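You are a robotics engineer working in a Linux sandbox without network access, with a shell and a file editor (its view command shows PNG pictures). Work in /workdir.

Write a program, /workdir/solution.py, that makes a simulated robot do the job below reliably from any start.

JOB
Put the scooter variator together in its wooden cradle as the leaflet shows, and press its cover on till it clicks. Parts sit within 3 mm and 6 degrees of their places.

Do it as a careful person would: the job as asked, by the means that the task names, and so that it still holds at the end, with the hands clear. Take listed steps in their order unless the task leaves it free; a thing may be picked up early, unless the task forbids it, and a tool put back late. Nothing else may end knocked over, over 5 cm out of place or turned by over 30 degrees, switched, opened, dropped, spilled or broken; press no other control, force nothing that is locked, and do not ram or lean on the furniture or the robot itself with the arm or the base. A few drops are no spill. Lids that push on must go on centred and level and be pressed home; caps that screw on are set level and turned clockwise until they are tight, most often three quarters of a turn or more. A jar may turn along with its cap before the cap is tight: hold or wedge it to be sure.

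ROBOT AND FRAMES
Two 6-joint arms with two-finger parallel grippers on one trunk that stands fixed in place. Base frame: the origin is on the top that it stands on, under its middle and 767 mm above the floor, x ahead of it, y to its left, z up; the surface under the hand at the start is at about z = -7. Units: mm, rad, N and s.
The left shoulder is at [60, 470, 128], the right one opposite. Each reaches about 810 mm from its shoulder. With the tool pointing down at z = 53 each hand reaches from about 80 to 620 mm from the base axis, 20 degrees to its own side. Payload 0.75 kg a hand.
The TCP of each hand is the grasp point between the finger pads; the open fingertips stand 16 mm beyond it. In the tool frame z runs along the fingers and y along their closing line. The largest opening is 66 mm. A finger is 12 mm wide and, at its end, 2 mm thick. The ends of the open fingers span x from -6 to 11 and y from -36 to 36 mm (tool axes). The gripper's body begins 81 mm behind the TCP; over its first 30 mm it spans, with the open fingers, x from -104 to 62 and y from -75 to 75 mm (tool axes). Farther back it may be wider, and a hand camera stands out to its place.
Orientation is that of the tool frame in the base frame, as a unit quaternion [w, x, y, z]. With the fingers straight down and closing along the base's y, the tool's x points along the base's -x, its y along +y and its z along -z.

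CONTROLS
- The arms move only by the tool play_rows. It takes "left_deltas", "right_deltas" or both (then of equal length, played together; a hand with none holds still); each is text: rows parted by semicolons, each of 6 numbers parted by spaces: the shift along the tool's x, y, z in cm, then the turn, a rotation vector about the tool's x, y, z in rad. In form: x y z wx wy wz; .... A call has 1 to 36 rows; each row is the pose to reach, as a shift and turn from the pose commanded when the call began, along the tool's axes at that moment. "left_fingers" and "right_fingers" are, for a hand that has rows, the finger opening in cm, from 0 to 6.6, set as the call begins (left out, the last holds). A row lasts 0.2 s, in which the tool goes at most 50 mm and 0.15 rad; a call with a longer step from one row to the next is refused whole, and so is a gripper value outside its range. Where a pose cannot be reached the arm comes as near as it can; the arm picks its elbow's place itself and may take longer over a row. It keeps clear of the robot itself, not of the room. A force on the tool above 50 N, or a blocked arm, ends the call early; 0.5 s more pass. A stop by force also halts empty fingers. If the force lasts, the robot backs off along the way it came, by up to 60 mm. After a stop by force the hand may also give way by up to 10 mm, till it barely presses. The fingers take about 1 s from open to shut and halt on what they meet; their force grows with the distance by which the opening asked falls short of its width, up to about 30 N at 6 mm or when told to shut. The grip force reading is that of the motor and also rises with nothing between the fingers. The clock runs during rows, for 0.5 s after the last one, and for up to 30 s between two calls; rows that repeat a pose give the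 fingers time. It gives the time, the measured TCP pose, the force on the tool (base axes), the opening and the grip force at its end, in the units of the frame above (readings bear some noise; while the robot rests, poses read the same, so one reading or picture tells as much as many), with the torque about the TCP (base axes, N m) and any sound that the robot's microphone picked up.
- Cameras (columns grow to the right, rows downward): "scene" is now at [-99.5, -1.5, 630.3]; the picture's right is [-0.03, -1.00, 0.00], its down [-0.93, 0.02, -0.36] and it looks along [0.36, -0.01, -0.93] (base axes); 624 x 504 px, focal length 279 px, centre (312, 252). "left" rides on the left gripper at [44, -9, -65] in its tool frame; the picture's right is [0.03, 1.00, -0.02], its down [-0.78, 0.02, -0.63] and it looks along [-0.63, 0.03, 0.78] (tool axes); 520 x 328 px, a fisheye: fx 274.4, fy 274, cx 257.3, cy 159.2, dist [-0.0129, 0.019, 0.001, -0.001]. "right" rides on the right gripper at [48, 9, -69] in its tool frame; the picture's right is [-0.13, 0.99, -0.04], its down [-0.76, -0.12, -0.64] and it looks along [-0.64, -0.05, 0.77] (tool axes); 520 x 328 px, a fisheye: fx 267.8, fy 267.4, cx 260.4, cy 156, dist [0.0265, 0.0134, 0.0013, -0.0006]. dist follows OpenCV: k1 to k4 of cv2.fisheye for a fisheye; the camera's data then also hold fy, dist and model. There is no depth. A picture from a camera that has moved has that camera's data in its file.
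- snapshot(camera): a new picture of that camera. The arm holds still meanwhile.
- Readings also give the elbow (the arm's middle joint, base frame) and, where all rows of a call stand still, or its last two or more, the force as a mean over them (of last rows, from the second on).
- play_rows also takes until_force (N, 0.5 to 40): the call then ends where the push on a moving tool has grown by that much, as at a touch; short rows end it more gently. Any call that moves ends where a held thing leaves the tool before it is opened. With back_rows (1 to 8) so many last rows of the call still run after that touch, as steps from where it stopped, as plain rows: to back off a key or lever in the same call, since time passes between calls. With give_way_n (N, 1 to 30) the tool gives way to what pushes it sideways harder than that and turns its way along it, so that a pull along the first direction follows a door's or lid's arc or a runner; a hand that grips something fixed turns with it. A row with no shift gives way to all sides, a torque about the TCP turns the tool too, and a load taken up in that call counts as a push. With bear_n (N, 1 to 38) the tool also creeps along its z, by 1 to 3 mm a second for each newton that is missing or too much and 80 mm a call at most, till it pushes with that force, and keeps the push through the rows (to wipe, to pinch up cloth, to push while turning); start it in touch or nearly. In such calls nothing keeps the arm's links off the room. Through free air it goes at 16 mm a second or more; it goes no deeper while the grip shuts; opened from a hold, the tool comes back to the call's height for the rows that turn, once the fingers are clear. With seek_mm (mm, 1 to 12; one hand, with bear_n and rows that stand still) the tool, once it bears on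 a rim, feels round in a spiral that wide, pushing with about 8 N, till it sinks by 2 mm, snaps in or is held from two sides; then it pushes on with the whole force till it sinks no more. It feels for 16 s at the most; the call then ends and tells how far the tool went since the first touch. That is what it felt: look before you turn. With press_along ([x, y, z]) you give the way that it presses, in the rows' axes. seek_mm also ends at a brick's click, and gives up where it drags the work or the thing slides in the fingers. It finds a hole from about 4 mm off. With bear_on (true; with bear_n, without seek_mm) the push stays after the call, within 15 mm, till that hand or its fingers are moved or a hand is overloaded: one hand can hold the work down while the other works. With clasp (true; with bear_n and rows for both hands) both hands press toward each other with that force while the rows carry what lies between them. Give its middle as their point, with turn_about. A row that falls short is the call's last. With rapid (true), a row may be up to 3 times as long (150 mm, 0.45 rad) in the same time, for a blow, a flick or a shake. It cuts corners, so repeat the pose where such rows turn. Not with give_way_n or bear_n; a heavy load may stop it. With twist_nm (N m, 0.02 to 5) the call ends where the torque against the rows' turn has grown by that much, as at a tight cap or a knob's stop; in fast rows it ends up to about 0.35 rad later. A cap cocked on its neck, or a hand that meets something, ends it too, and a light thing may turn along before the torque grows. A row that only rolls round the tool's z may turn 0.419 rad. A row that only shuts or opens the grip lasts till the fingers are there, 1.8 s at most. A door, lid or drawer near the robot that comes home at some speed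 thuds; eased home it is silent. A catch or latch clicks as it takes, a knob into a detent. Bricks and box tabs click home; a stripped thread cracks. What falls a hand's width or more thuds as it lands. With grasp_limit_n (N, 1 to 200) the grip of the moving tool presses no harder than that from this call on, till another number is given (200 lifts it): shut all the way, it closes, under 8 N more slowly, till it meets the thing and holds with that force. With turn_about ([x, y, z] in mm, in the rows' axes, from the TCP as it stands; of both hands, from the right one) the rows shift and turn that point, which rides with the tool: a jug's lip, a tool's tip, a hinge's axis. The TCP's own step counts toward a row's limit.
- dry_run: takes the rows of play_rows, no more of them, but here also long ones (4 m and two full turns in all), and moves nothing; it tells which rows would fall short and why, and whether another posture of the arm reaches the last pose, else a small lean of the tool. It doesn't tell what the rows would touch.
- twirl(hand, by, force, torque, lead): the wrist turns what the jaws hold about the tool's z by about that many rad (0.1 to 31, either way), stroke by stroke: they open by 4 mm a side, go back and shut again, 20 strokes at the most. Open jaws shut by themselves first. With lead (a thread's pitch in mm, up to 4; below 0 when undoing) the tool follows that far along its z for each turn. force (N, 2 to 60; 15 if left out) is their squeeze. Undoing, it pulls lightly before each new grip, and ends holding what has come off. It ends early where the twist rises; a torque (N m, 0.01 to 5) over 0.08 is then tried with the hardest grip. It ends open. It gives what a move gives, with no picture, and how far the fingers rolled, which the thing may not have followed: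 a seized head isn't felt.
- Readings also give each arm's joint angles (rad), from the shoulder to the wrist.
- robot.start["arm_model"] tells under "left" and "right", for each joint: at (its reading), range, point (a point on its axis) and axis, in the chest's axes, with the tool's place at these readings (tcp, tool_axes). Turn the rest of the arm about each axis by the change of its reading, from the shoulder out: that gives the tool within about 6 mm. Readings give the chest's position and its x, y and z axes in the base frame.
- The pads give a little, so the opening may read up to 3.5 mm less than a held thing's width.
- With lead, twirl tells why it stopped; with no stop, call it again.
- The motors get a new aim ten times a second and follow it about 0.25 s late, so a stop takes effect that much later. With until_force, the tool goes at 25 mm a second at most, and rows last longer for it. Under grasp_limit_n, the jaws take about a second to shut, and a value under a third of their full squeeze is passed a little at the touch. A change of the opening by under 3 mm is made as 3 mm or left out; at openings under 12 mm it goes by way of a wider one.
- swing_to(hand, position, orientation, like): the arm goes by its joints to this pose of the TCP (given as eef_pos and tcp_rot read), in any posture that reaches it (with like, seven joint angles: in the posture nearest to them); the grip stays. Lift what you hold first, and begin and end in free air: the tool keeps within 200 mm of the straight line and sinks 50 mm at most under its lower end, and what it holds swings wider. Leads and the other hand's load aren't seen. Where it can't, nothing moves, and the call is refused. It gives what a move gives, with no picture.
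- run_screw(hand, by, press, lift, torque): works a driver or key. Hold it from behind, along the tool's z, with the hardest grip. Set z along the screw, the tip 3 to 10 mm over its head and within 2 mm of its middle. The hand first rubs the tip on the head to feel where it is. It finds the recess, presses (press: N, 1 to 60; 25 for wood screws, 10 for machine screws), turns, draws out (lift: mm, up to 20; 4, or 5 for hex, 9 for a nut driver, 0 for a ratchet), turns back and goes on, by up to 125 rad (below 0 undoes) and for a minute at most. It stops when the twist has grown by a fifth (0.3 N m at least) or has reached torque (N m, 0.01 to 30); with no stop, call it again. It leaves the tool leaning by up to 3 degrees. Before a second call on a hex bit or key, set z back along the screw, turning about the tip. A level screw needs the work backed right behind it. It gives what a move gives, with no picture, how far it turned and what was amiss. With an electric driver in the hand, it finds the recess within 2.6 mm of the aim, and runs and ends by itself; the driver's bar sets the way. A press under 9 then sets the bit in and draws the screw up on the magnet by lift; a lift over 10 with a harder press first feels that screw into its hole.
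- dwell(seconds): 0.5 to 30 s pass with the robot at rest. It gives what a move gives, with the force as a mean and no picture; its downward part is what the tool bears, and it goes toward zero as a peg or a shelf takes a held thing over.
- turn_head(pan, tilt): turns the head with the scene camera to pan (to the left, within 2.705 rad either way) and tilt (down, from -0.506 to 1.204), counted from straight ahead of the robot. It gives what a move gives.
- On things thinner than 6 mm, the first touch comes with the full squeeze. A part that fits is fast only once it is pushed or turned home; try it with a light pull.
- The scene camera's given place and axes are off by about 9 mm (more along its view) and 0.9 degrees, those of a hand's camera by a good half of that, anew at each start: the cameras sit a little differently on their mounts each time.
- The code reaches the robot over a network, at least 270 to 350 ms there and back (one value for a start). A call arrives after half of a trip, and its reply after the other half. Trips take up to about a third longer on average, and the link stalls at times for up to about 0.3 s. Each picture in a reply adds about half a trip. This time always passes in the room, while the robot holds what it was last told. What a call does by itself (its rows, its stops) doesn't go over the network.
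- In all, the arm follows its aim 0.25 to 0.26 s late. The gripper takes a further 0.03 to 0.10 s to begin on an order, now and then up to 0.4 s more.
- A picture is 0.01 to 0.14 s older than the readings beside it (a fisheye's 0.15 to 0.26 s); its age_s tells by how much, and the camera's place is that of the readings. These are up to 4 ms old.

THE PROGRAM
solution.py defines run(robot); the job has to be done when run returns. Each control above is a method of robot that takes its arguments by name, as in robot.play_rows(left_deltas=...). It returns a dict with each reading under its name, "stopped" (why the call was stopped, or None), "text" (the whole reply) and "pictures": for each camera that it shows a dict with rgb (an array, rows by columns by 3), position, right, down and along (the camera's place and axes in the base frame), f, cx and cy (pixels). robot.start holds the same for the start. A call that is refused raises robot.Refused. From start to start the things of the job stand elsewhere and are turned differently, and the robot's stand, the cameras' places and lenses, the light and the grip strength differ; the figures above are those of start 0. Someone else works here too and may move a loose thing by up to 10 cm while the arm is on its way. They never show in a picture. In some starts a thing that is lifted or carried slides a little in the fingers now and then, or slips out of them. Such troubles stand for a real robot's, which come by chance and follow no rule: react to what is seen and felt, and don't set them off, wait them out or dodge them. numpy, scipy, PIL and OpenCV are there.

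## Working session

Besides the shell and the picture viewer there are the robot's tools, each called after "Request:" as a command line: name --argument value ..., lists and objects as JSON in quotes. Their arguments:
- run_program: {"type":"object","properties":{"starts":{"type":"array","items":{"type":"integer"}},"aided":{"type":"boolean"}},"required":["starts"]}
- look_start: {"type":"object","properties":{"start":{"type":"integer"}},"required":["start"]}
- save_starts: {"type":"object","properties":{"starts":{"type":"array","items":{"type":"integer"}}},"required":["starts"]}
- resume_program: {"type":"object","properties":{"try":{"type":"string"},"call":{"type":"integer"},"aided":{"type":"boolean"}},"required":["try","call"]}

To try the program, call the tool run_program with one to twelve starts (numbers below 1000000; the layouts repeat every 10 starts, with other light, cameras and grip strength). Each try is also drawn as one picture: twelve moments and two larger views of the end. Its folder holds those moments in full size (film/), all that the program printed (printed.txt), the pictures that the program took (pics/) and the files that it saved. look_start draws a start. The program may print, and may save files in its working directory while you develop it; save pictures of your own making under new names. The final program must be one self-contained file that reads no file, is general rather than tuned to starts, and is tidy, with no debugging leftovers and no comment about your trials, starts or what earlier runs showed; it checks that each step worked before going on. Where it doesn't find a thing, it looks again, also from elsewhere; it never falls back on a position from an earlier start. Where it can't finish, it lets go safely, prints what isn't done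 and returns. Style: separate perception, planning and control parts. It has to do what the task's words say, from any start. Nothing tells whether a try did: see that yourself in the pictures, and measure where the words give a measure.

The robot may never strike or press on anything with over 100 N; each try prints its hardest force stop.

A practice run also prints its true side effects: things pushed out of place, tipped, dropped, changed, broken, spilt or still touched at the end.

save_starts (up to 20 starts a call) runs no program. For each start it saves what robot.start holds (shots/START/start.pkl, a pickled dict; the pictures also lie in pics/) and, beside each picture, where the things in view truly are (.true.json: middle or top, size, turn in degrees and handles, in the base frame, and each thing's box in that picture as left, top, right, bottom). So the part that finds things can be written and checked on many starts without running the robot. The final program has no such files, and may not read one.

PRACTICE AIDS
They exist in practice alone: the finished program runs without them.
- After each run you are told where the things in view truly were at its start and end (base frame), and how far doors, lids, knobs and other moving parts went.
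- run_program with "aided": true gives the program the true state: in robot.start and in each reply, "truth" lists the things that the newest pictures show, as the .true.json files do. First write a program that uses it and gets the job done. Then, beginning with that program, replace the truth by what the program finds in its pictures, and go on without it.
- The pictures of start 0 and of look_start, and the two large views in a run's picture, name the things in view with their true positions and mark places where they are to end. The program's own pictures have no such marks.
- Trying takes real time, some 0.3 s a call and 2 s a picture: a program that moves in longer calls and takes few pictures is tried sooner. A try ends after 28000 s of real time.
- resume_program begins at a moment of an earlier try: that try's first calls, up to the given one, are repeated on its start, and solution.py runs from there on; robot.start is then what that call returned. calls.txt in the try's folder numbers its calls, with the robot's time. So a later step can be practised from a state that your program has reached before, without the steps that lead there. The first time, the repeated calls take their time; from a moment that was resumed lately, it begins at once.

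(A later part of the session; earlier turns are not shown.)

View /workdir/view/m0.png

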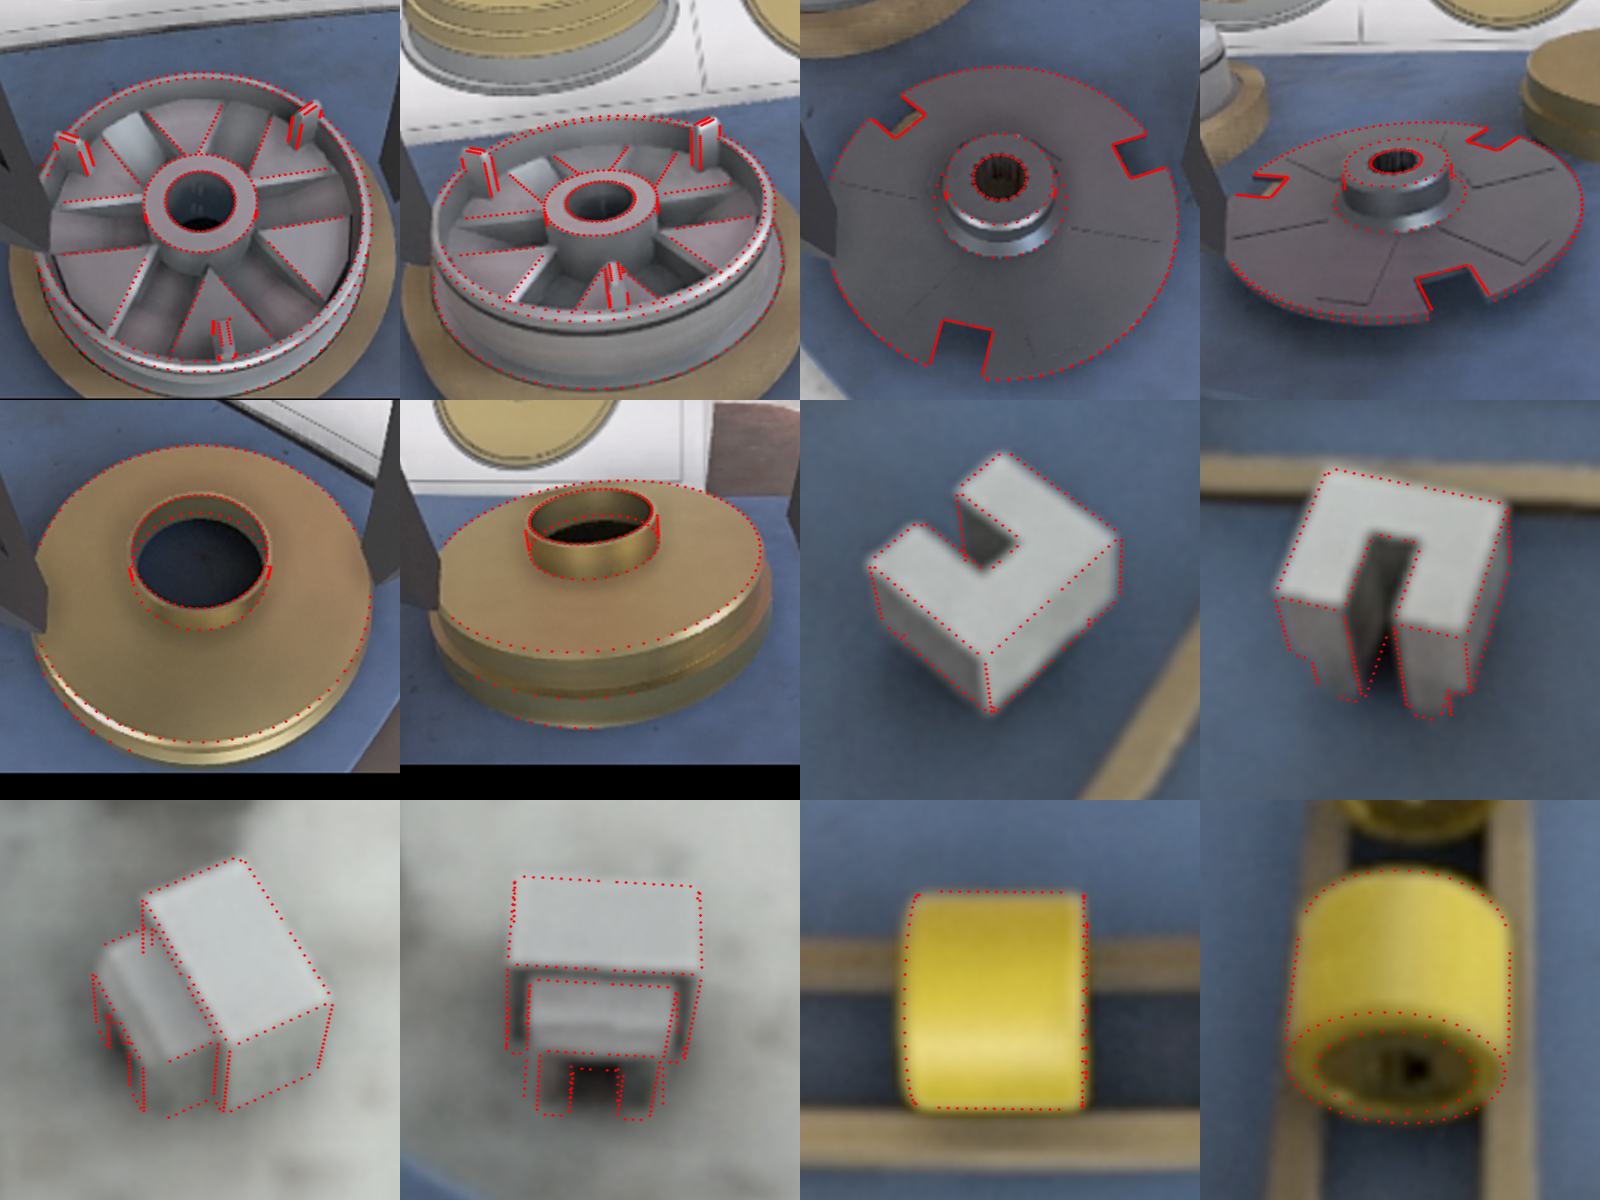

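```bash
cd /workdir && ls -la . src dev runs | head -120
```

```text
.:
total 48
drwxr-xr-x  9 agent agent 4096 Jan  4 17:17 .
drwxr-xr-x 22 root  root  4096 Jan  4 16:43 ..
drwxr-xr-x  2 agent agent 4096 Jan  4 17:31 dev
drwxr-xr-x  2 agent agent 4096 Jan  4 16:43 pics
drwxr-xr-x  9 agent agent 4096 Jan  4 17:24 runs
drwxr-xr-x 22 agent agent 4096 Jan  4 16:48 shots
-rw-r--r--  1 agent agent 4466 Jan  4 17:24 solution.py
drwxr-xr-x  2 agent agent 4096 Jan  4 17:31 src
drwxr-xr-x  3 agent agent 4096 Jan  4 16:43 start0
drwxr-xr-x  2 agent agent 4096 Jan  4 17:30 view

dev:
total 72
drwxr-xr-x 2 agent agent 4096 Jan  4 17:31 .
drwxr-xr-x 9 agent agent 4096 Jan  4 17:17 ..
-rw-r--r-- 1 agent agent 1767 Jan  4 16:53 base0.py
-rw-r--r-- 1 agent agent 3355 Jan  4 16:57 base1.py
-rw-r--r-- 1 agent agent 5913 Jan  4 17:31 cal1.py
-rw-r--r-- 1 agent agent 1117 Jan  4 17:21 cal1b.py
-rw-r--r-- 1 agent agent 2852 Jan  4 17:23 cal1c.py
-rw-r--r-- 1 agent agent 3311 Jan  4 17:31 dims.py
-rw-r--r-- 1 agent agent 3115 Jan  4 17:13 errfit.py
-rw-r--r-- 1 agent agent  525 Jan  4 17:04 fr.py
-rw-r--r-- 1 agent agent  379 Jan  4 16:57 kin0.py
-rw-r--r-- 1 agent agent  866 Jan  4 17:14 mkcal.py
-rw-r--r-- 1 agent agent 1825 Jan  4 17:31 mont.py
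-rw-r--r-- 1 agent agent 2044 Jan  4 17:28 prof.py
-rw-r--r-- 1 agent agent 6531 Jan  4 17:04 sfm.py
-rw-r--r-- 1 agent agent 1626 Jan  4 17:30 t.py

runs:
total 36
drwxr-xr-x 9 agent agent 4096 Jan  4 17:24 .
drwxr-xr-x 9 agent agent 4096 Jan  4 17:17 ..
drwxr-xr-x 3 agent agent 4096 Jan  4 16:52 002_start5
drwxr-xr-x 4 agent agent 4096 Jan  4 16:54 003_start0
drwxr-xr-x 4 agent agent 4096 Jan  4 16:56 004_start0
drwxr-xr-x 4 agent agent 4096 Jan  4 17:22 005_start0
drwxr-xr-x 4 agent agent 4096 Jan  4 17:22 005_start3
drwxr-xr-x 4 agent agent 4096 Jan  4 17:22 005_start4
drwxr-xr-x 4 agent agent 4096 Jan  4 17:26 006_start0

src:
total 44
drwxr-xr-x 2 agent agent  4096 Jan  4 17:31 .
drwxr-xr-x 9 agent agent  4096 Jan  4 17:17 ..
-rw-r--r-- 1 agent agent   974 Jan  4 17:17 00_head.py
-rw-r--r-- 1 agent agent  4009 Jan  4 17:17 10_geometry.py
-rw-r--r-- 1 agent agent 10760 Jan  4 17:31 15_shapes.py
-rw-r--r-- 1 agent agent  5530 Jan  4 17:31 20_views.py
-rw-r--r-- 1 agent agent  5400 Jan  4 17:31 25_fit.py
```

```bash
cd /workdir && cat src/00_head.py src/10_geometry.py src/15_shapes.py
```

```text
"""Assembles a scooter variator: six rollers, the ramp plate, three slide pieces and the cover.

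The arms first survey the bench, and the survey pictures calibrate their joints and cameras.
Every part is then found by fitting its edge model to hand-camera pictures: where it lies,
how it sits in the fingers, and how it has come to rest in the pulley.

Units are mm, rad and N. Poses are 4 x 4 matrices, in the base frame unless named otherwise.
"""
import itertools
from dataclasses import dataclass, field
from functools import cached_property

import cv2
import numpy as np
from scipy import ndimage
from scipy.optimize import least_squares
from scipy.spatial import ConvexHull
from scipy.spatial.transform import Rotation

HANDS = ("left", "right")
DEG = np.pi / 180
X, Y, Z = np.eye(3)


class Setback(Exception):
    """An attempt went wrong; it may be made again after a fresh look."""


class Unfinished(Exception):
    """A step of the job can't be completed."""


# ======================================================================================
# Geometry
# ======================================================================================

def pose_of(rotation=np.eye(3), position=(0, 0, 0)):
    pose = np.eye(4)
    pose[:3, :3], pose[:3, 3] = rotation, position
    return pose


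def shift(x=0.0, y=0.0, z=0.0):
    return pose_of(position=(x, y, z))


def turn(axis, angle):
    return pose_of(cv2.Rodrigues(np.asarray(axis, float) * angle)[0])


def twist(step):
    """The pose made of a shift step[:3] and a rotation vector step[3:6]."""
    return shift(*step[:3]) @ turn(step[3:6], 1.0)


def untwist(pose):
    return np.r_[pose[:3, 3], Rotation.from_matrix(pose[:3, :3]).as_rotvec()]


def inverse(pose):
    return pose_of(pose[:3, :3].T, -pose[:3, :3].T @ pose[:3, 3])


def apply(pose, points):
    return np.asarray(points, float) @ pose[:3, :3].T + pose[:3, 3]


def length(vectors):
    return np.linalg.norm(vectors, axis=-1)


def unit(vectors):
    return vectors / (length(vectors)[..., None] + 1e-12)


def wrap(angle, period=2 * np.pi):
    return (angle + period / 2) % period - period / 2


def heading(vector):
    return np.arctan2(vector[1], vector[0])


def angle_between(a, b):
    return np.arccos(np.clip(unit(a) @ unit(b), -1, 1))


def grid(*axes):
    """All combinations of the given values, one to a row."""
    return np.stack(np.meshgrid(*axes, indexing="ij"), -1).reshape(-1, len(axes)).astype(float)


class Chain:
    """Kinematics of one arm: waist, shoulder, elbow and a spherical wrist."""

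    def __init__(self, start, hand):
        model = start["arm_model"][hand]
        self.used = [k for k, axis in enumerate(model["axis"]) if any(axis)]
        to_zero, points, axes = np.eye(4), [], []
        for k in self.used:
            point, axis = np.array(model["point"][k]), unit(np.array(model["axis"][k]))
            points.append(apply(to_zero, point))
            axes.append(to_zero[:3, :3] @ axis)
            to_zero = to_zero @ shift(*point) @ turn(axis, -model["at"][k]) @ shift(*-point)
        self.signs = np.sign(np.sum(axes, axis=1))
        self.low, self.high = np.sort(np.array(model["range"])[self.used].T * self.signs, axis=0)
        chest = np.round(start["chest position"])
        self.shoulder = chest + points[1]
        self.upper = (points[2] - points[1]) * (1, 0, 1)
        self.fore = length(points[4] - points[2])
        self.hand = length(apply(to_zero, model["tcp"]) - points[4])
        axes = Rotation.from_matrix(np.transpose(model["tool_axes"])).as_matrix()
        self.start_pose = pose_of(axes, chest + model["tcp"])

    def forward(self, joints):
        a = joints
        elbow = shift(*self.shoulder) @ turn(Z, a[0]) @ turn(Y, a[1]) @ shift(*self.upper)
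        wrist = elbow @ turn(Y, a[2]) @ shift(z=self.fore)
        return wrist @ turn(Z, a[3]) @ turn(Y, a[4]) @ turn(Z, a[5]) @ shift(z=self.hand)

    def solve(self, pose):
        """Joint angles for a tool pose, elbow up; a pose too far away stretches the arm."""
        wrist = pose[:3, 3] - self.hand * pose[:3, 2] - self.shoulder
        upper, crook = length(self.upper), np.arctan2(self.upper[0], self.upper[2])
        cosine = (wrist @ wrist - upper ** 2 - self.fore ** 2) / (2 * upper * self.fore)
        bend = np.arccos(np.clip(cosine, -1, 1))
        inner = np.arctan2(self.fore * np.sin(bend), upper + self.fore * np.cos(bend))
        waist, lift = heading(wrist), np.arctan2(length(wrist[:2]), wrist[2]) - inner - crook
        m = (turn(Z, waist) @ turn(Y, lift + bend + crook))[:3, :3].T @ pose[:3, :3]
        return np.array([waist, lift, bend + crook, np.arctan2(m[1, 2], m[0, 2]),
                         np.arccos(np.clip(m[2, 2], -1, 1)), np.arctan2(m[2, 1], -m[2, 0])])

    def room(self, joints):
        """The angle left to the nearest joint limit or singular posture."""
        return min(*(joints - self.low), *(self.high - joints), joints[2] - 0.4, joints[4] - 0.2)


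# ======================================================================================
# Models of the parts and the hand
#
# Edges are arrays with a point and its tangent in each row. The sizes are nominal: one
# scale factor, measured on the pulley, applies to all parts.
# ======================================================================================

SKIN = 0.2      # solids are this much smaller than their edges, so as not to hide them


def lines(*corners, spacing=0.8):
    """Edge samples along a chain of straight lines."""
    rows = []
    for a, b in itertools.pairwise(np.array(corners, float)):
        count = max(1, round(length(b - a) / spacing))
        rows += [np.r_[a + (b - a) * (k + 1) / (count + 1), unit(b - a)] for k in range(count)]
    return np.array(rows)


def ring(radius, z, count, start=0.0, end=2 * np.pi):
    """Edge samples along an arc about the z axis."""
    angles = start + (np.arange(count) + 0.5) / count * (end - start)
    cos, sin, flat = np.cos(angles), np.sin(angles), np.zeros(count)
    return np.c_[radius * cos, radius * sin, flat + z, -sin, cos, flat]


def flanks(eye, radius, bottom, top):
    """The two outlines of a cylinder about the z axis, as seen from eye."""
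    spread = np.arccos(min(1.0, radius / (length(eye[:2]) + 1e-9)))
    edge = lines((radius, 0, bottom), (radius, 0, top))
    return np.vstack([turned(edge, turn(Z, heading(eye) + side * spread)) for side in (1, -1)])


def turned(edges, pose):
    return apply(pose, edges.reshape(-1, 3)).reshape(-1, 6)


def around(edges, count):
    return np.vstack([turned(edges, turn(Z, 2 * np.pi * k / count)) for k in range(count)])


def mirrored(*edges):
    return np.vstack([*edges, np.vstack(edges) * (1, -1, 1, 1, -1, 1)])


def sector(points, count):
    """Radius, then x and |y| within the nearest of count equal sectors, then z."""
    radius = np.hypot(points[..., 0], points[..., 1])
    angle = wrap(np.arctan2(points[..., 1], points[..., 0]), 2 * np.pi / count)
    return radius, radius * np.cos(angle), np.abs(radius * np.sin(angle)), points[..., 2]


def within(values, low, high):
    return (values > low + SKIN) & (values < high - SKIN)


class Pulley:
    """Origin on the top of the hub, x toward one of the three guide ribs."""
    name = "pulley"
    bore, hub, rim_inner, rim_outer, rim_top = 9.8, 15.8, 45.2, 47.6, 2.2
    wedge_top, channel = -7.3, 8.0
    rib_inner, rib_outer, rib_half, rib_top, rib_ridge = 36.5, 45.0, 1.7, 10.2, 0.6
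    seal, seal_z = 47.4, -0.4
    cradle_inner, cradle_outer, cradle_top = 51.2, 61.0, -16.8
    height = 30.5

    def edges(self):
        wedge = turned(mirrored(lines((18, self.channel, self.wedge_top),
                                      (42, self.channel, self.wedge_top), spacing=2)), turn(Z, 30 * DEG))
        rib = mirrored(lines((self.rib_inner, self.rib_half, -6), (self.rib_inner, self.rib_half, 7.5)),
                       lines((self.rib_outer, self.rib_half, 3), (self.rib_outer, self.rib_half, 7.5)),
                       lines((37.5, self.rib_ridge, self.rib_top), (44, self.rib_ridge, self.rib_top)))
        return np.vstack([ring(self.bore, 0, 48), ring(self.hub, 0, 60), around(wedge, 6), around(rib, 3),
                          ring(self.rim_inner, self.rim_top, 96), ring(self.rim_outer, self.rim_top, 96),
                          ring(self.cradle_inner, self.cradle_top, 96)])

    def outlines(self, eye):
        return flanks(eye, self.hub, -6, 0)

    def contains(self, points):
        r, x, y, z = sector(points, 3)
        across = sector(apply(turn(Z, 30 * DEG), points), 6)[2]
        return (within(r, self.bore, self.hub) & (z < -SKIN)
                | within(r, self.rim_inner, self.rim_outer) & (z < self.rim_top - SKIN)
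                | within(x, self.rib_inner, self.rib_outer) & (y < self.rib_half - SKIN) & (z < 8.5)
                | (r < self.rim_inner) & (across > self.channel) & (z < self.wedge_top - SKIN)
                | within(r, self.rim_inner, self.cradle_outer) & (z < self.cradle_top - SKIN))


class Roller:
    """Origin in the middle, y along the axis."""
    name = "roller"
    radius, half, bevel, core = 8.5, 6.6, 0.8, 6.0
    to_axis = turn(X, -90 * DEG)

    def edges(self):
        face = np.vstack([ring(self.radius - self.bevel / 2, self.half - self.bevel / 2, 48),
                          ring(self.core, self.half, 24)])
        return mirrored(turned(face, self.to_axis))

    def outlines(self, eye):
        return turned(flanks(apply(inverse(self.to_axis), eye), self.radius, -5.5, 5.5), self.to_axis)

    def contains(self, points):
        radial = np.hypot(points[..., 0], points[..., 2]) - self.radius
        axial = np.abs(points[..., 1]) - self.half
        return (radial < -SKIN) & (axial < -SKIN) & (radial + axial < -self.bevel - SKIN)


class Plate:
    """Origin in the middle of the underside, x toward one of the three notches."""
    name = "ramp plate"
    radius, thickness, notch_floor, notch_half = 44.3, 2.4, 32.8, 5.6
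    bore, hub, hub_shoulder, hub_face, height, fillet = 6.2, 13.0, 10.0, 11.8, 11.3, 16.0

    def edges(self):
        gap, top = np.arcsin(self.notch_half / self.radius), self.thickness
        notch = mirrored(lines((self.notch_floor, 0, top), (self.notch_floor, self.notch_half, top),
                               (self.radius - 0.5, self.notch_half, top), spacing=0.6))
        rim = [ring(self.radius, z, 36, gap, 120 * DEG - gap) for z in (0, top)]
        return np.vstack([around(np.vstack([notch, *rim]), 3), ring(self.bore, self.height, 36),
                          ring(self.hub_face, self.height, 30), ring(self.fillet, top, 30)])

    def outlines(self, eye):
        return flanks(eye, self.hub, 5, self.hub_shoulder)

    def contains(self, points):
        r, x, y, z = sector(points, 3)
        notch = (x > self.notch_floor - SKIN) & (y < self.notch_half + SKIN)
        return ((r < self.radius - SKIN) & within(z, 0, self.thickness) & ~notch
                | (r < self.hub - SKIN) & within(z, 0, self.height))


class Slide:
    """A U-shaped head on a narrower stem. Origin in the middle, z to the head, x out of the slot."""
    name = "slide piece"
    half_x, half_y, half_z = 6.1, 7.2, 7.2
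    shoulder, stem_back, stem_half, slot_floor, slot_half, bevel = -1.5, -3.9, 5.45, -0.9, 1.85, 0.5

    def edges(self):
        x, y, z, slot = self.half_x, self.half_y, self.half_z, self.slot_half
        neck, back, stem, bevel = self.shoulder, self.stem_back, self.stem_half, self.bevel
        posts = [(-x, y, neck, z), (x, y, neck, z), (x, slot, 1 - z, z),
                 (back, stem, 1 - z, neck), (x, stem, 1 - z, neck)]
        return mirrored(
            lines((-x, 0, z), (-x, y, z), (x, y, z), (x, slot, z),
                  (self.slot_floor, slot, z), (self.slot_floor, 0, z)),
            lines((-x, 0, neck), (-x, y, neck), (x, y, neck), (x, stem, neck),
                  (back, stem, neck), (back, 0, neck)),
            lines((back + bevel, 0, -z), (back + bevel, stem - bevel, -z), (x, stem - bevel, -z),
                  (x, slot, -z), (self.slot_floor, slot, -z), (self.slot_floor, 0, -z)),
            *[lines((a, b, low), (a, b, high)) for a, b, low, high in posts])

    def outlines(self, eye):
        return np.zeros((0, 6))

    def contains(self, points):
        x, y, z = points[..., 0], np.abs(points[..., 1]), points[..., 2]
        head = (x > SKIN - self.half_x) & (y < self.half_y - SKIN) & (z > self.shoulder + SKIN)
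        stem = (x > self.stem_back + self.bevel) & (y < self.stem_half - self.bevel)
        slot = (x > self.slot_floor - SKIN) & (y < self.slot_half + SKIN)
        return (head | stem) & ~slot & (x < self.half_x - SKIN) & within(z, -self.half_z, self.half_z)


class Cover:
    """Origin in the middle of the skirt's lower edge."""
    name = "cover"
    neck_inner, neck, height, roof, roof_radius = 16.8, 17.7, 28.4, 18.0, 45.6
    wall, wall_top, skirt, skirt_top, radius = 47.0, 16.8, 49.3, 8.8, 50.0

    def edges(self):
        return np.vstack([ring(self.neck_inner, self.height, 60), ring(self.neck, self.roof, 40),
                          ring(self.roof_radius, self.roof, 90), ring(self.skirt, self.skirt_top, 60),
                          ring(self.radius, 0, 90)])

    def outlines(self, eye):
        return flanks(eye, self.neck, self.roof + 1, self.height - 1)

    def contains(self, points):
        r, z = np.hypot(points[..., 0], points[..., 2]), points[..., 2]
        return ((r < self.neck - SKIN) & within(z, 0, self.height)
                | (r < self.wall - SKIN) & within(z, 0, self.roof)
                | (r < self.skirt - SKIN) & within(z, 0, self.skirt_top))


class Fingers:
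    """Two wedges that meet at their tips, in the tool frame."""
    tip, back, front, end = 16.5, -2.0, 8.5, 1.5
    back_slope, front_slope, inner_slope, outer_slope, gap = 0.41, 0.27, 0.135, 0.5, 0.0

    def __init__(self, opening):
        self.opening = opening

    def section(self, depth):
        """The corners of the finger on the +y side, this far behind its tip."""
        bulge = np.interp(depth, (0, 55, 62, 70, 80), (0, 0, 4, 5, 1))
        back, front = self.back - self.back_slope * depth, self.front + self.front_slope * depth + bulge
        inner = self.opening / 2 + self.gap + self.inner_slope * depth
        outer = self.opening / 2 + self.gap + min(self.end + self.outer_slope * depth, 31)
        return np.array([(x, y, self.tip - depth) for x, y in
                         ((back, inner), (front, inner), (front, outer), (back, outer))])

    def edges(self):
        tip, middle, root = self.section(0), self.section(30), self.section(60)
        return mirrored(lines(root[0], tip[0], spacing=2), lines(tip[0], tip[1], tip[2], spacing=0.5),
                        lines(tip[2], middle[2], spacing=1))

    def outlines(self, eye):
        return np.zeros((0, 6))

    def contains(self, points):
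        return np.zeros(points.shape[:-1], bool)


PULLEY, ROLLER, PLATE, SLIDE, COVER = Pulley(), Roller(), Plate(), Slide(), Cover()


@dataclass(eq=False)
class Thing:
    """A shape at a pose; match tells how well its edges were borne out, from 0 to 1."""
    shape: object
    pose: np.ndarray
    scale: float = 1.0
    match: float = 0.0
    evidence: float = 0.0

    @property
    def position(self):
        return self.pose[:3, 3]

    def at(self, pose):
        return Thing(self.shape, pose, self.scale)

    def to_base(self, points):
        return apply(self.pose, np.asarray(points, float) * self.scale)

    def to_own(self, points):
        return apply(inverse(self.pose), points) / self.scale

    def contains(self, points):
        return self.shape.contains(self.to_own(points))
```

```bash
cd /workdir && cat src/20_views.py src/25_fit.py
```

```text
# ======================================================================================
# Perception: pictures
# ======================================================================================

def sample(image, pixels):
    """Bilinear image values at pixel positions of any shape (..., 2)."""
    flat = np.asarray(pixels, np.float32).reshape(-1, 2)
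    padded = np.zeros((len(flat) // 1024 + 1, 1024, 2), np.float32)
    padded.reshape(-1, 2)[:len(flat)] = flat
    values = cv2.remap(image, padded, None, cv2.INTER_LINEAR)
    values = values.reshape(-1, *image.shape[2:])[:len(flat)]
    return values.reshape(pixels.shape[:-1] + image.shape[2:])


def blur(image, sigma):
    return cv2.GaussianBlur(image.astype(np.float32), (0, 0), sigma)


def disc(radius):
    return cv2.getStructuringElement(cv2.MORPH_ELLIPSE, (2 * radius + 1, 2 * radius + 1))


def told_camera_pose(picture):
    axes = np.transpose([picture["right"], picture["down"], picture["along"]])
    return pose_of(Rotation.from_matrix(axes).as_matrix(), picture["position"])


class Lens:
    """A pinhole or fisheye projection."""

    def __init__(self, picture):
        self.focal = np.array([picture["f"], picture.get("fy", picture["f"])])
        self.centre = np.array([picture["cx"], picture["cy"]])
        self.fisheye = picture.get("model") == "fisheye"
        self.terms = [*picture["dist"][::-1], 1.0] if self.fisheye else None

    def project(self, points):
        radius = np.hypot(points[..., 0], points[..., 1]) + 1e-9
        angle = np.minimum(np.arctan2(radius, points[..., 2]), 1.5)
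        reach = angle * np.polyval(self.terms, angle ** 2) if self.fisheye else np.tan(angle)
        return points[..., :2] * (reach / radius)[..., None] * self.focal + self.centre

    def rays(self, pixels):
        flat = (np.asarray(pixels, float) - self.centre) / self.focal
        reach = length(flat) + 1e-9
        angle = reach if self.fisheye else np.arctan(reach)
        for _ in range(8 if self.fisheye else 0):
            angle = reach / np.polyval(self.terms, angle ** 2)
        return np.concatenate([flat * (np.sin(angle) / reach)[..., None], np.cos(angle)[..., None]], -1)


class View:
    """A picture with the pose of its camera; for a hand camera also the state of that hand."""

    def __init__(self, picture, rig=None, opening=None):
        self.rgb = np.ascontiguousarray(picture["rgb"])
        self.lens, self.rig, self.opening = Lens(picture), rig, opening
        self.camera = told_camera_pose(picture)
        if rig:
            self.joints = rig.chain.solve(self.camera @ inverse(rig.told_mount))
            self.place()

    def place(self):
        """Takes over the present calibration of the arm."""
        self.tool = self.rig.tool_pose(self.joints)
        self.camera = self.tool @ self.rig.mount
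        vars(self).pop("clear", None)

    @property
    def eye(self):
        return self.camera[:3, 3]

    def project(self, points):
        return self.lens.project((points - self.eye) @ self.camera[:3, :3])

    def rays(self, pixels):
        return self.lens.rays(pixels) @ self.camera[:3, :3].T

    def on_level(self, pixels, height):
        """Where the pixels' rays meet a level plane."""
        rays = self.rays(pixels)
        return self.eye + rays * ((height - self.eye[2]) / np.minimum(rays[..., 2], -0.05))[..., None]

    @cached_property
    def gradients(self):
        """Colour change per pixel, rightward and downward, evened out between light and dark."""
        image = blur(np.sqrt(self.rgb + np.float32(16)) * 24, 0.7)
        return tuple(cv2.Scharr(image, -1, *order, scale=1 / 32) for order in ((1, 0), (0, 1)))

    @cached_property
    def grain(self):
        """The size of the gradient where the picture shows nothing but noise."""
        right, down = self.gradients
        return 1.0 + float(np.percentile(np.hypot(length(right), length(down))[:120], 25))

    @cached_property
    def edge_field(self):
        return edge_field(*self.gradients, 2.5 * self.grain)

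    @cached_property
    def clear(self):
        """1 where the picture shows the room, 0 on the fingers and along the border."""
        mask = np.zeros(self.rgb.shape[:2], np.float32)
        mask[1:-1, 1:-1] = 1
        if self.rig:
            sections = np.array([Fingers(self.opening).section(depth) for depth in range(0, 96, 5)])
            for side in (1, -1):
                pixels = np.round(self.project(apply(self.tool, sections * (1, side, 1)))).astype(np.int32)
                for pair in itertools.pairwise(pixels):
                    cv2.fillConvexPoly(mask, cv2.convexHull(np.vstack(pair)), 0)
        return cv2.erode(mask, disc(2))

    def shows(self, points):
        return sample(self.clear, self.project(np.asarray(points, float))) > 0.99

    def edge_strength(self, pixels, normals):
        """How much more the colour changes along the given directions than across them."""
        right, down = (sample(gradient, pixels) for gradient in self.gradients)
        cos, sin = normals[..., :1], normals[..., 1:]
        excess = (right * cos + down * sin) ** 2 - (down * cos - right * sin) ** 2
        return np.sqrt(np.maximum(excess.sum(-1), 0))


def edge_field(right, down, floor):
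    """Edge directions as vectors of twice the angle; of length 1 where contrast is well over floor."""
    xx, yy, xy = (right * right).sum(-1), (down * down).sum(-1), (right * down).sum(-1)
    return np.dstack([xx - yy, 2 * xy]) / (xx + yy + floor ** 2)[..., None]


# ======================================================================================
# Perception: fitting edge models
# ======================================================================================

SIGHT_STEPS = np.r_[0.5, np.arange(1, 12), np.arange(12, 48, 1.6)]


def visible_edges(thing, view, blockers=()):
    """Points, pixels, picture normals and pixels per mm of the edge samples that a view shows."""
    edges = np.vstack([thing.shape.edges(), thing.shape.outlines(thing.to_own(view.eye))])
    edges = edges[view.shows(thing.to_base(edges[:, :3]))]
    points = thing.to_base(edges[:, :3])
    sight = points[:, None] + unit(view.eye - points)[:, None] * SIGHT_STEPS[:, None]
    free = ~np.any([body.contains(sight).any(1) for body in (thing, *blockers)], axis=0)
    points, tangents = points[free], edges[free, 3:] @ thing.pose[:3, :3].T
    pixels = view.project(points)
    along = view.project(points + 0.5 * tangents) - view.project(points - 0.5 * tangents)
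    return points, pixels, unit(along)[:, ::-1] * (1, -1), length(along)


def doubled(normals):
    return np.c_[normals[:, 0] ** 2 - normals[:, 1] ** 2, 2 * normals[:, 0] * normals[:, 1]]


def nearest_edges(view, pixels, normals, reach):
    """For each sample, how far along its normal the picture's edge lies, and how sure that is."""
    offsets = np.arange(-reach - 0.5, reach + 0.6, 0.5)
    profile = view.edge_strength(pixels[:, None] + normals[:, None] * offsets[:, None], normals[:, None])
    before, here, after = profile[:, :-2], profile[:, 1:-1], profile[:, 2:]
    appeal = np.sqrt(here) * ((here > before) & (here >= after)) * np.exp(-(offsets[1:-1] / reach) ** 2)
    best = np.arange(len(pixels)), appeal.argmax(1)
    before, here, after = before[best], here[best], after[best]
    between = 0.25 * (after - before) / np.maximum(2 * here - before - after, 1e-6)
    sureness = (appeal[best] > 0) * here ** 2 / (here ** 2 + (3 * view.grain) ** 2)
    return offsets[1:-1][best[1]] + np.clip(between, -0.25, 0.25), sureness


def assess(thing, views, blockers=()):
    """Sets the share of the thing's edges that the views bear out, and the evidence for it."""
    agreed = total = 0.0
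    for view in views:
        _, pixels, normals, lengths = visible_edges(thing, view, blockers)
        agreed += (sample(view.edge_field, pixels) * doubled(normals)).sum(1) @ lengths
        total += lengths.sum()
    thing.match, thing.evidence = agreed / max(total, 25.0), agreed - 0.3 * total
    return thing


def fit(guess, views, freedom, reaches=(4, 3, 2, 1.5, 1.5), blockers=(), axes=np.eye(3), prior=None):
    """Moves a thing until its edges lie on those of the views.

    freedom gives the likely departure from prior (by default the guess): three shifts and
    three turns along axes, and optionally the scale.
    """
    freedom = np.r_[freedom, 0.0][:7]
    prior, thing = prior or guess, guess.at(guess.pose)
    for reach in reaches:
        rows, misses, weights = [], [], []
        for view in views:
            points, pixels, normals, _ = visible_edges(thing, view, blockers)
            miss, sureness = nearest_edges(view, pixels, normals, reach)
            pull = np.stack([((view.project(points + 0.1 * e) - pixels) * normals).sum(1) * 10
                             for e in np.eye(3)], 1)
            lever = points - thing.position
            rows.append(np.c_[pull @ axes, np.cross(lever, pull) @ axes, (pull * lever).sum(1)])
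            misses.append(miss)
            weights.append(sureness)
        rows, misses, weights = np.vstack(rows) * freedom, np.hstack(misses), np.hstack(weights)
        gone = np.r_[(thing.position - prior.position) @ axes,
                     untwist(thing.pose @ inverse(prior.pose))[3:] @ axes, thing.scale / prior.scale - 1]
        gone, step = gone / np.where(freedom > 0, freedom, np.inf), np.zeros(7)
        for tolerance in (reach, reach / 2, reach / 3):
            weighted = rows.T * (weights / (1 + ((misses - rows @ step) / tolerance) ** 2))
            step = np.linalg.solve(weighted @ rows + np.eye(7), weighted @ misses - gone)
        step = step * freedom
        rotation = turn(axes @ step[3:6], 1.0)[:3, :3] @ thing.pose[:3, :3]
        thing = Thing(thing.shape, pose_of(rotation, thing.position + axes @ step[:3]),
                      thing.scale * (1 + step[6]))
    return assess(thing, views, blockers)


def sweep(guesses, views, offsets, softness=1.0, blockers=()):
    """Tries each guess at each offset; returns the guesses at their best offsets, best first."""
    fields = [blur(view.edge_field, softness) for view in views]
    found = []
    for guess in guesses:
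        votes = np.zeros(len(offsets))
        for view, soft in zip(views, fields):
            points, _, normals, lengths = (part[::2] for part in visible_edges(guess, view, blockers))
            moved = sample(soft, view.project(points + offsets[:, None]))
            votes += ((moved * doubled(normals)).sum(-1) - 0.2) @ lengths
        found.append(guess.at(shift(*offsets[votes.argmax()]) @ guess.pose))
        found[-1].evidence = votes.max()
    return sorted(found, key=lambda thing: -thing.evidence)


def level_offsets(radius, step):
    steps = np.arange(-np.floor(radius / step), np.floor(radius / step) + 1) * step
    offsets = grid(steps, steps, [0])
    return offsets[length(offsets) <= radius + 0.01]
```

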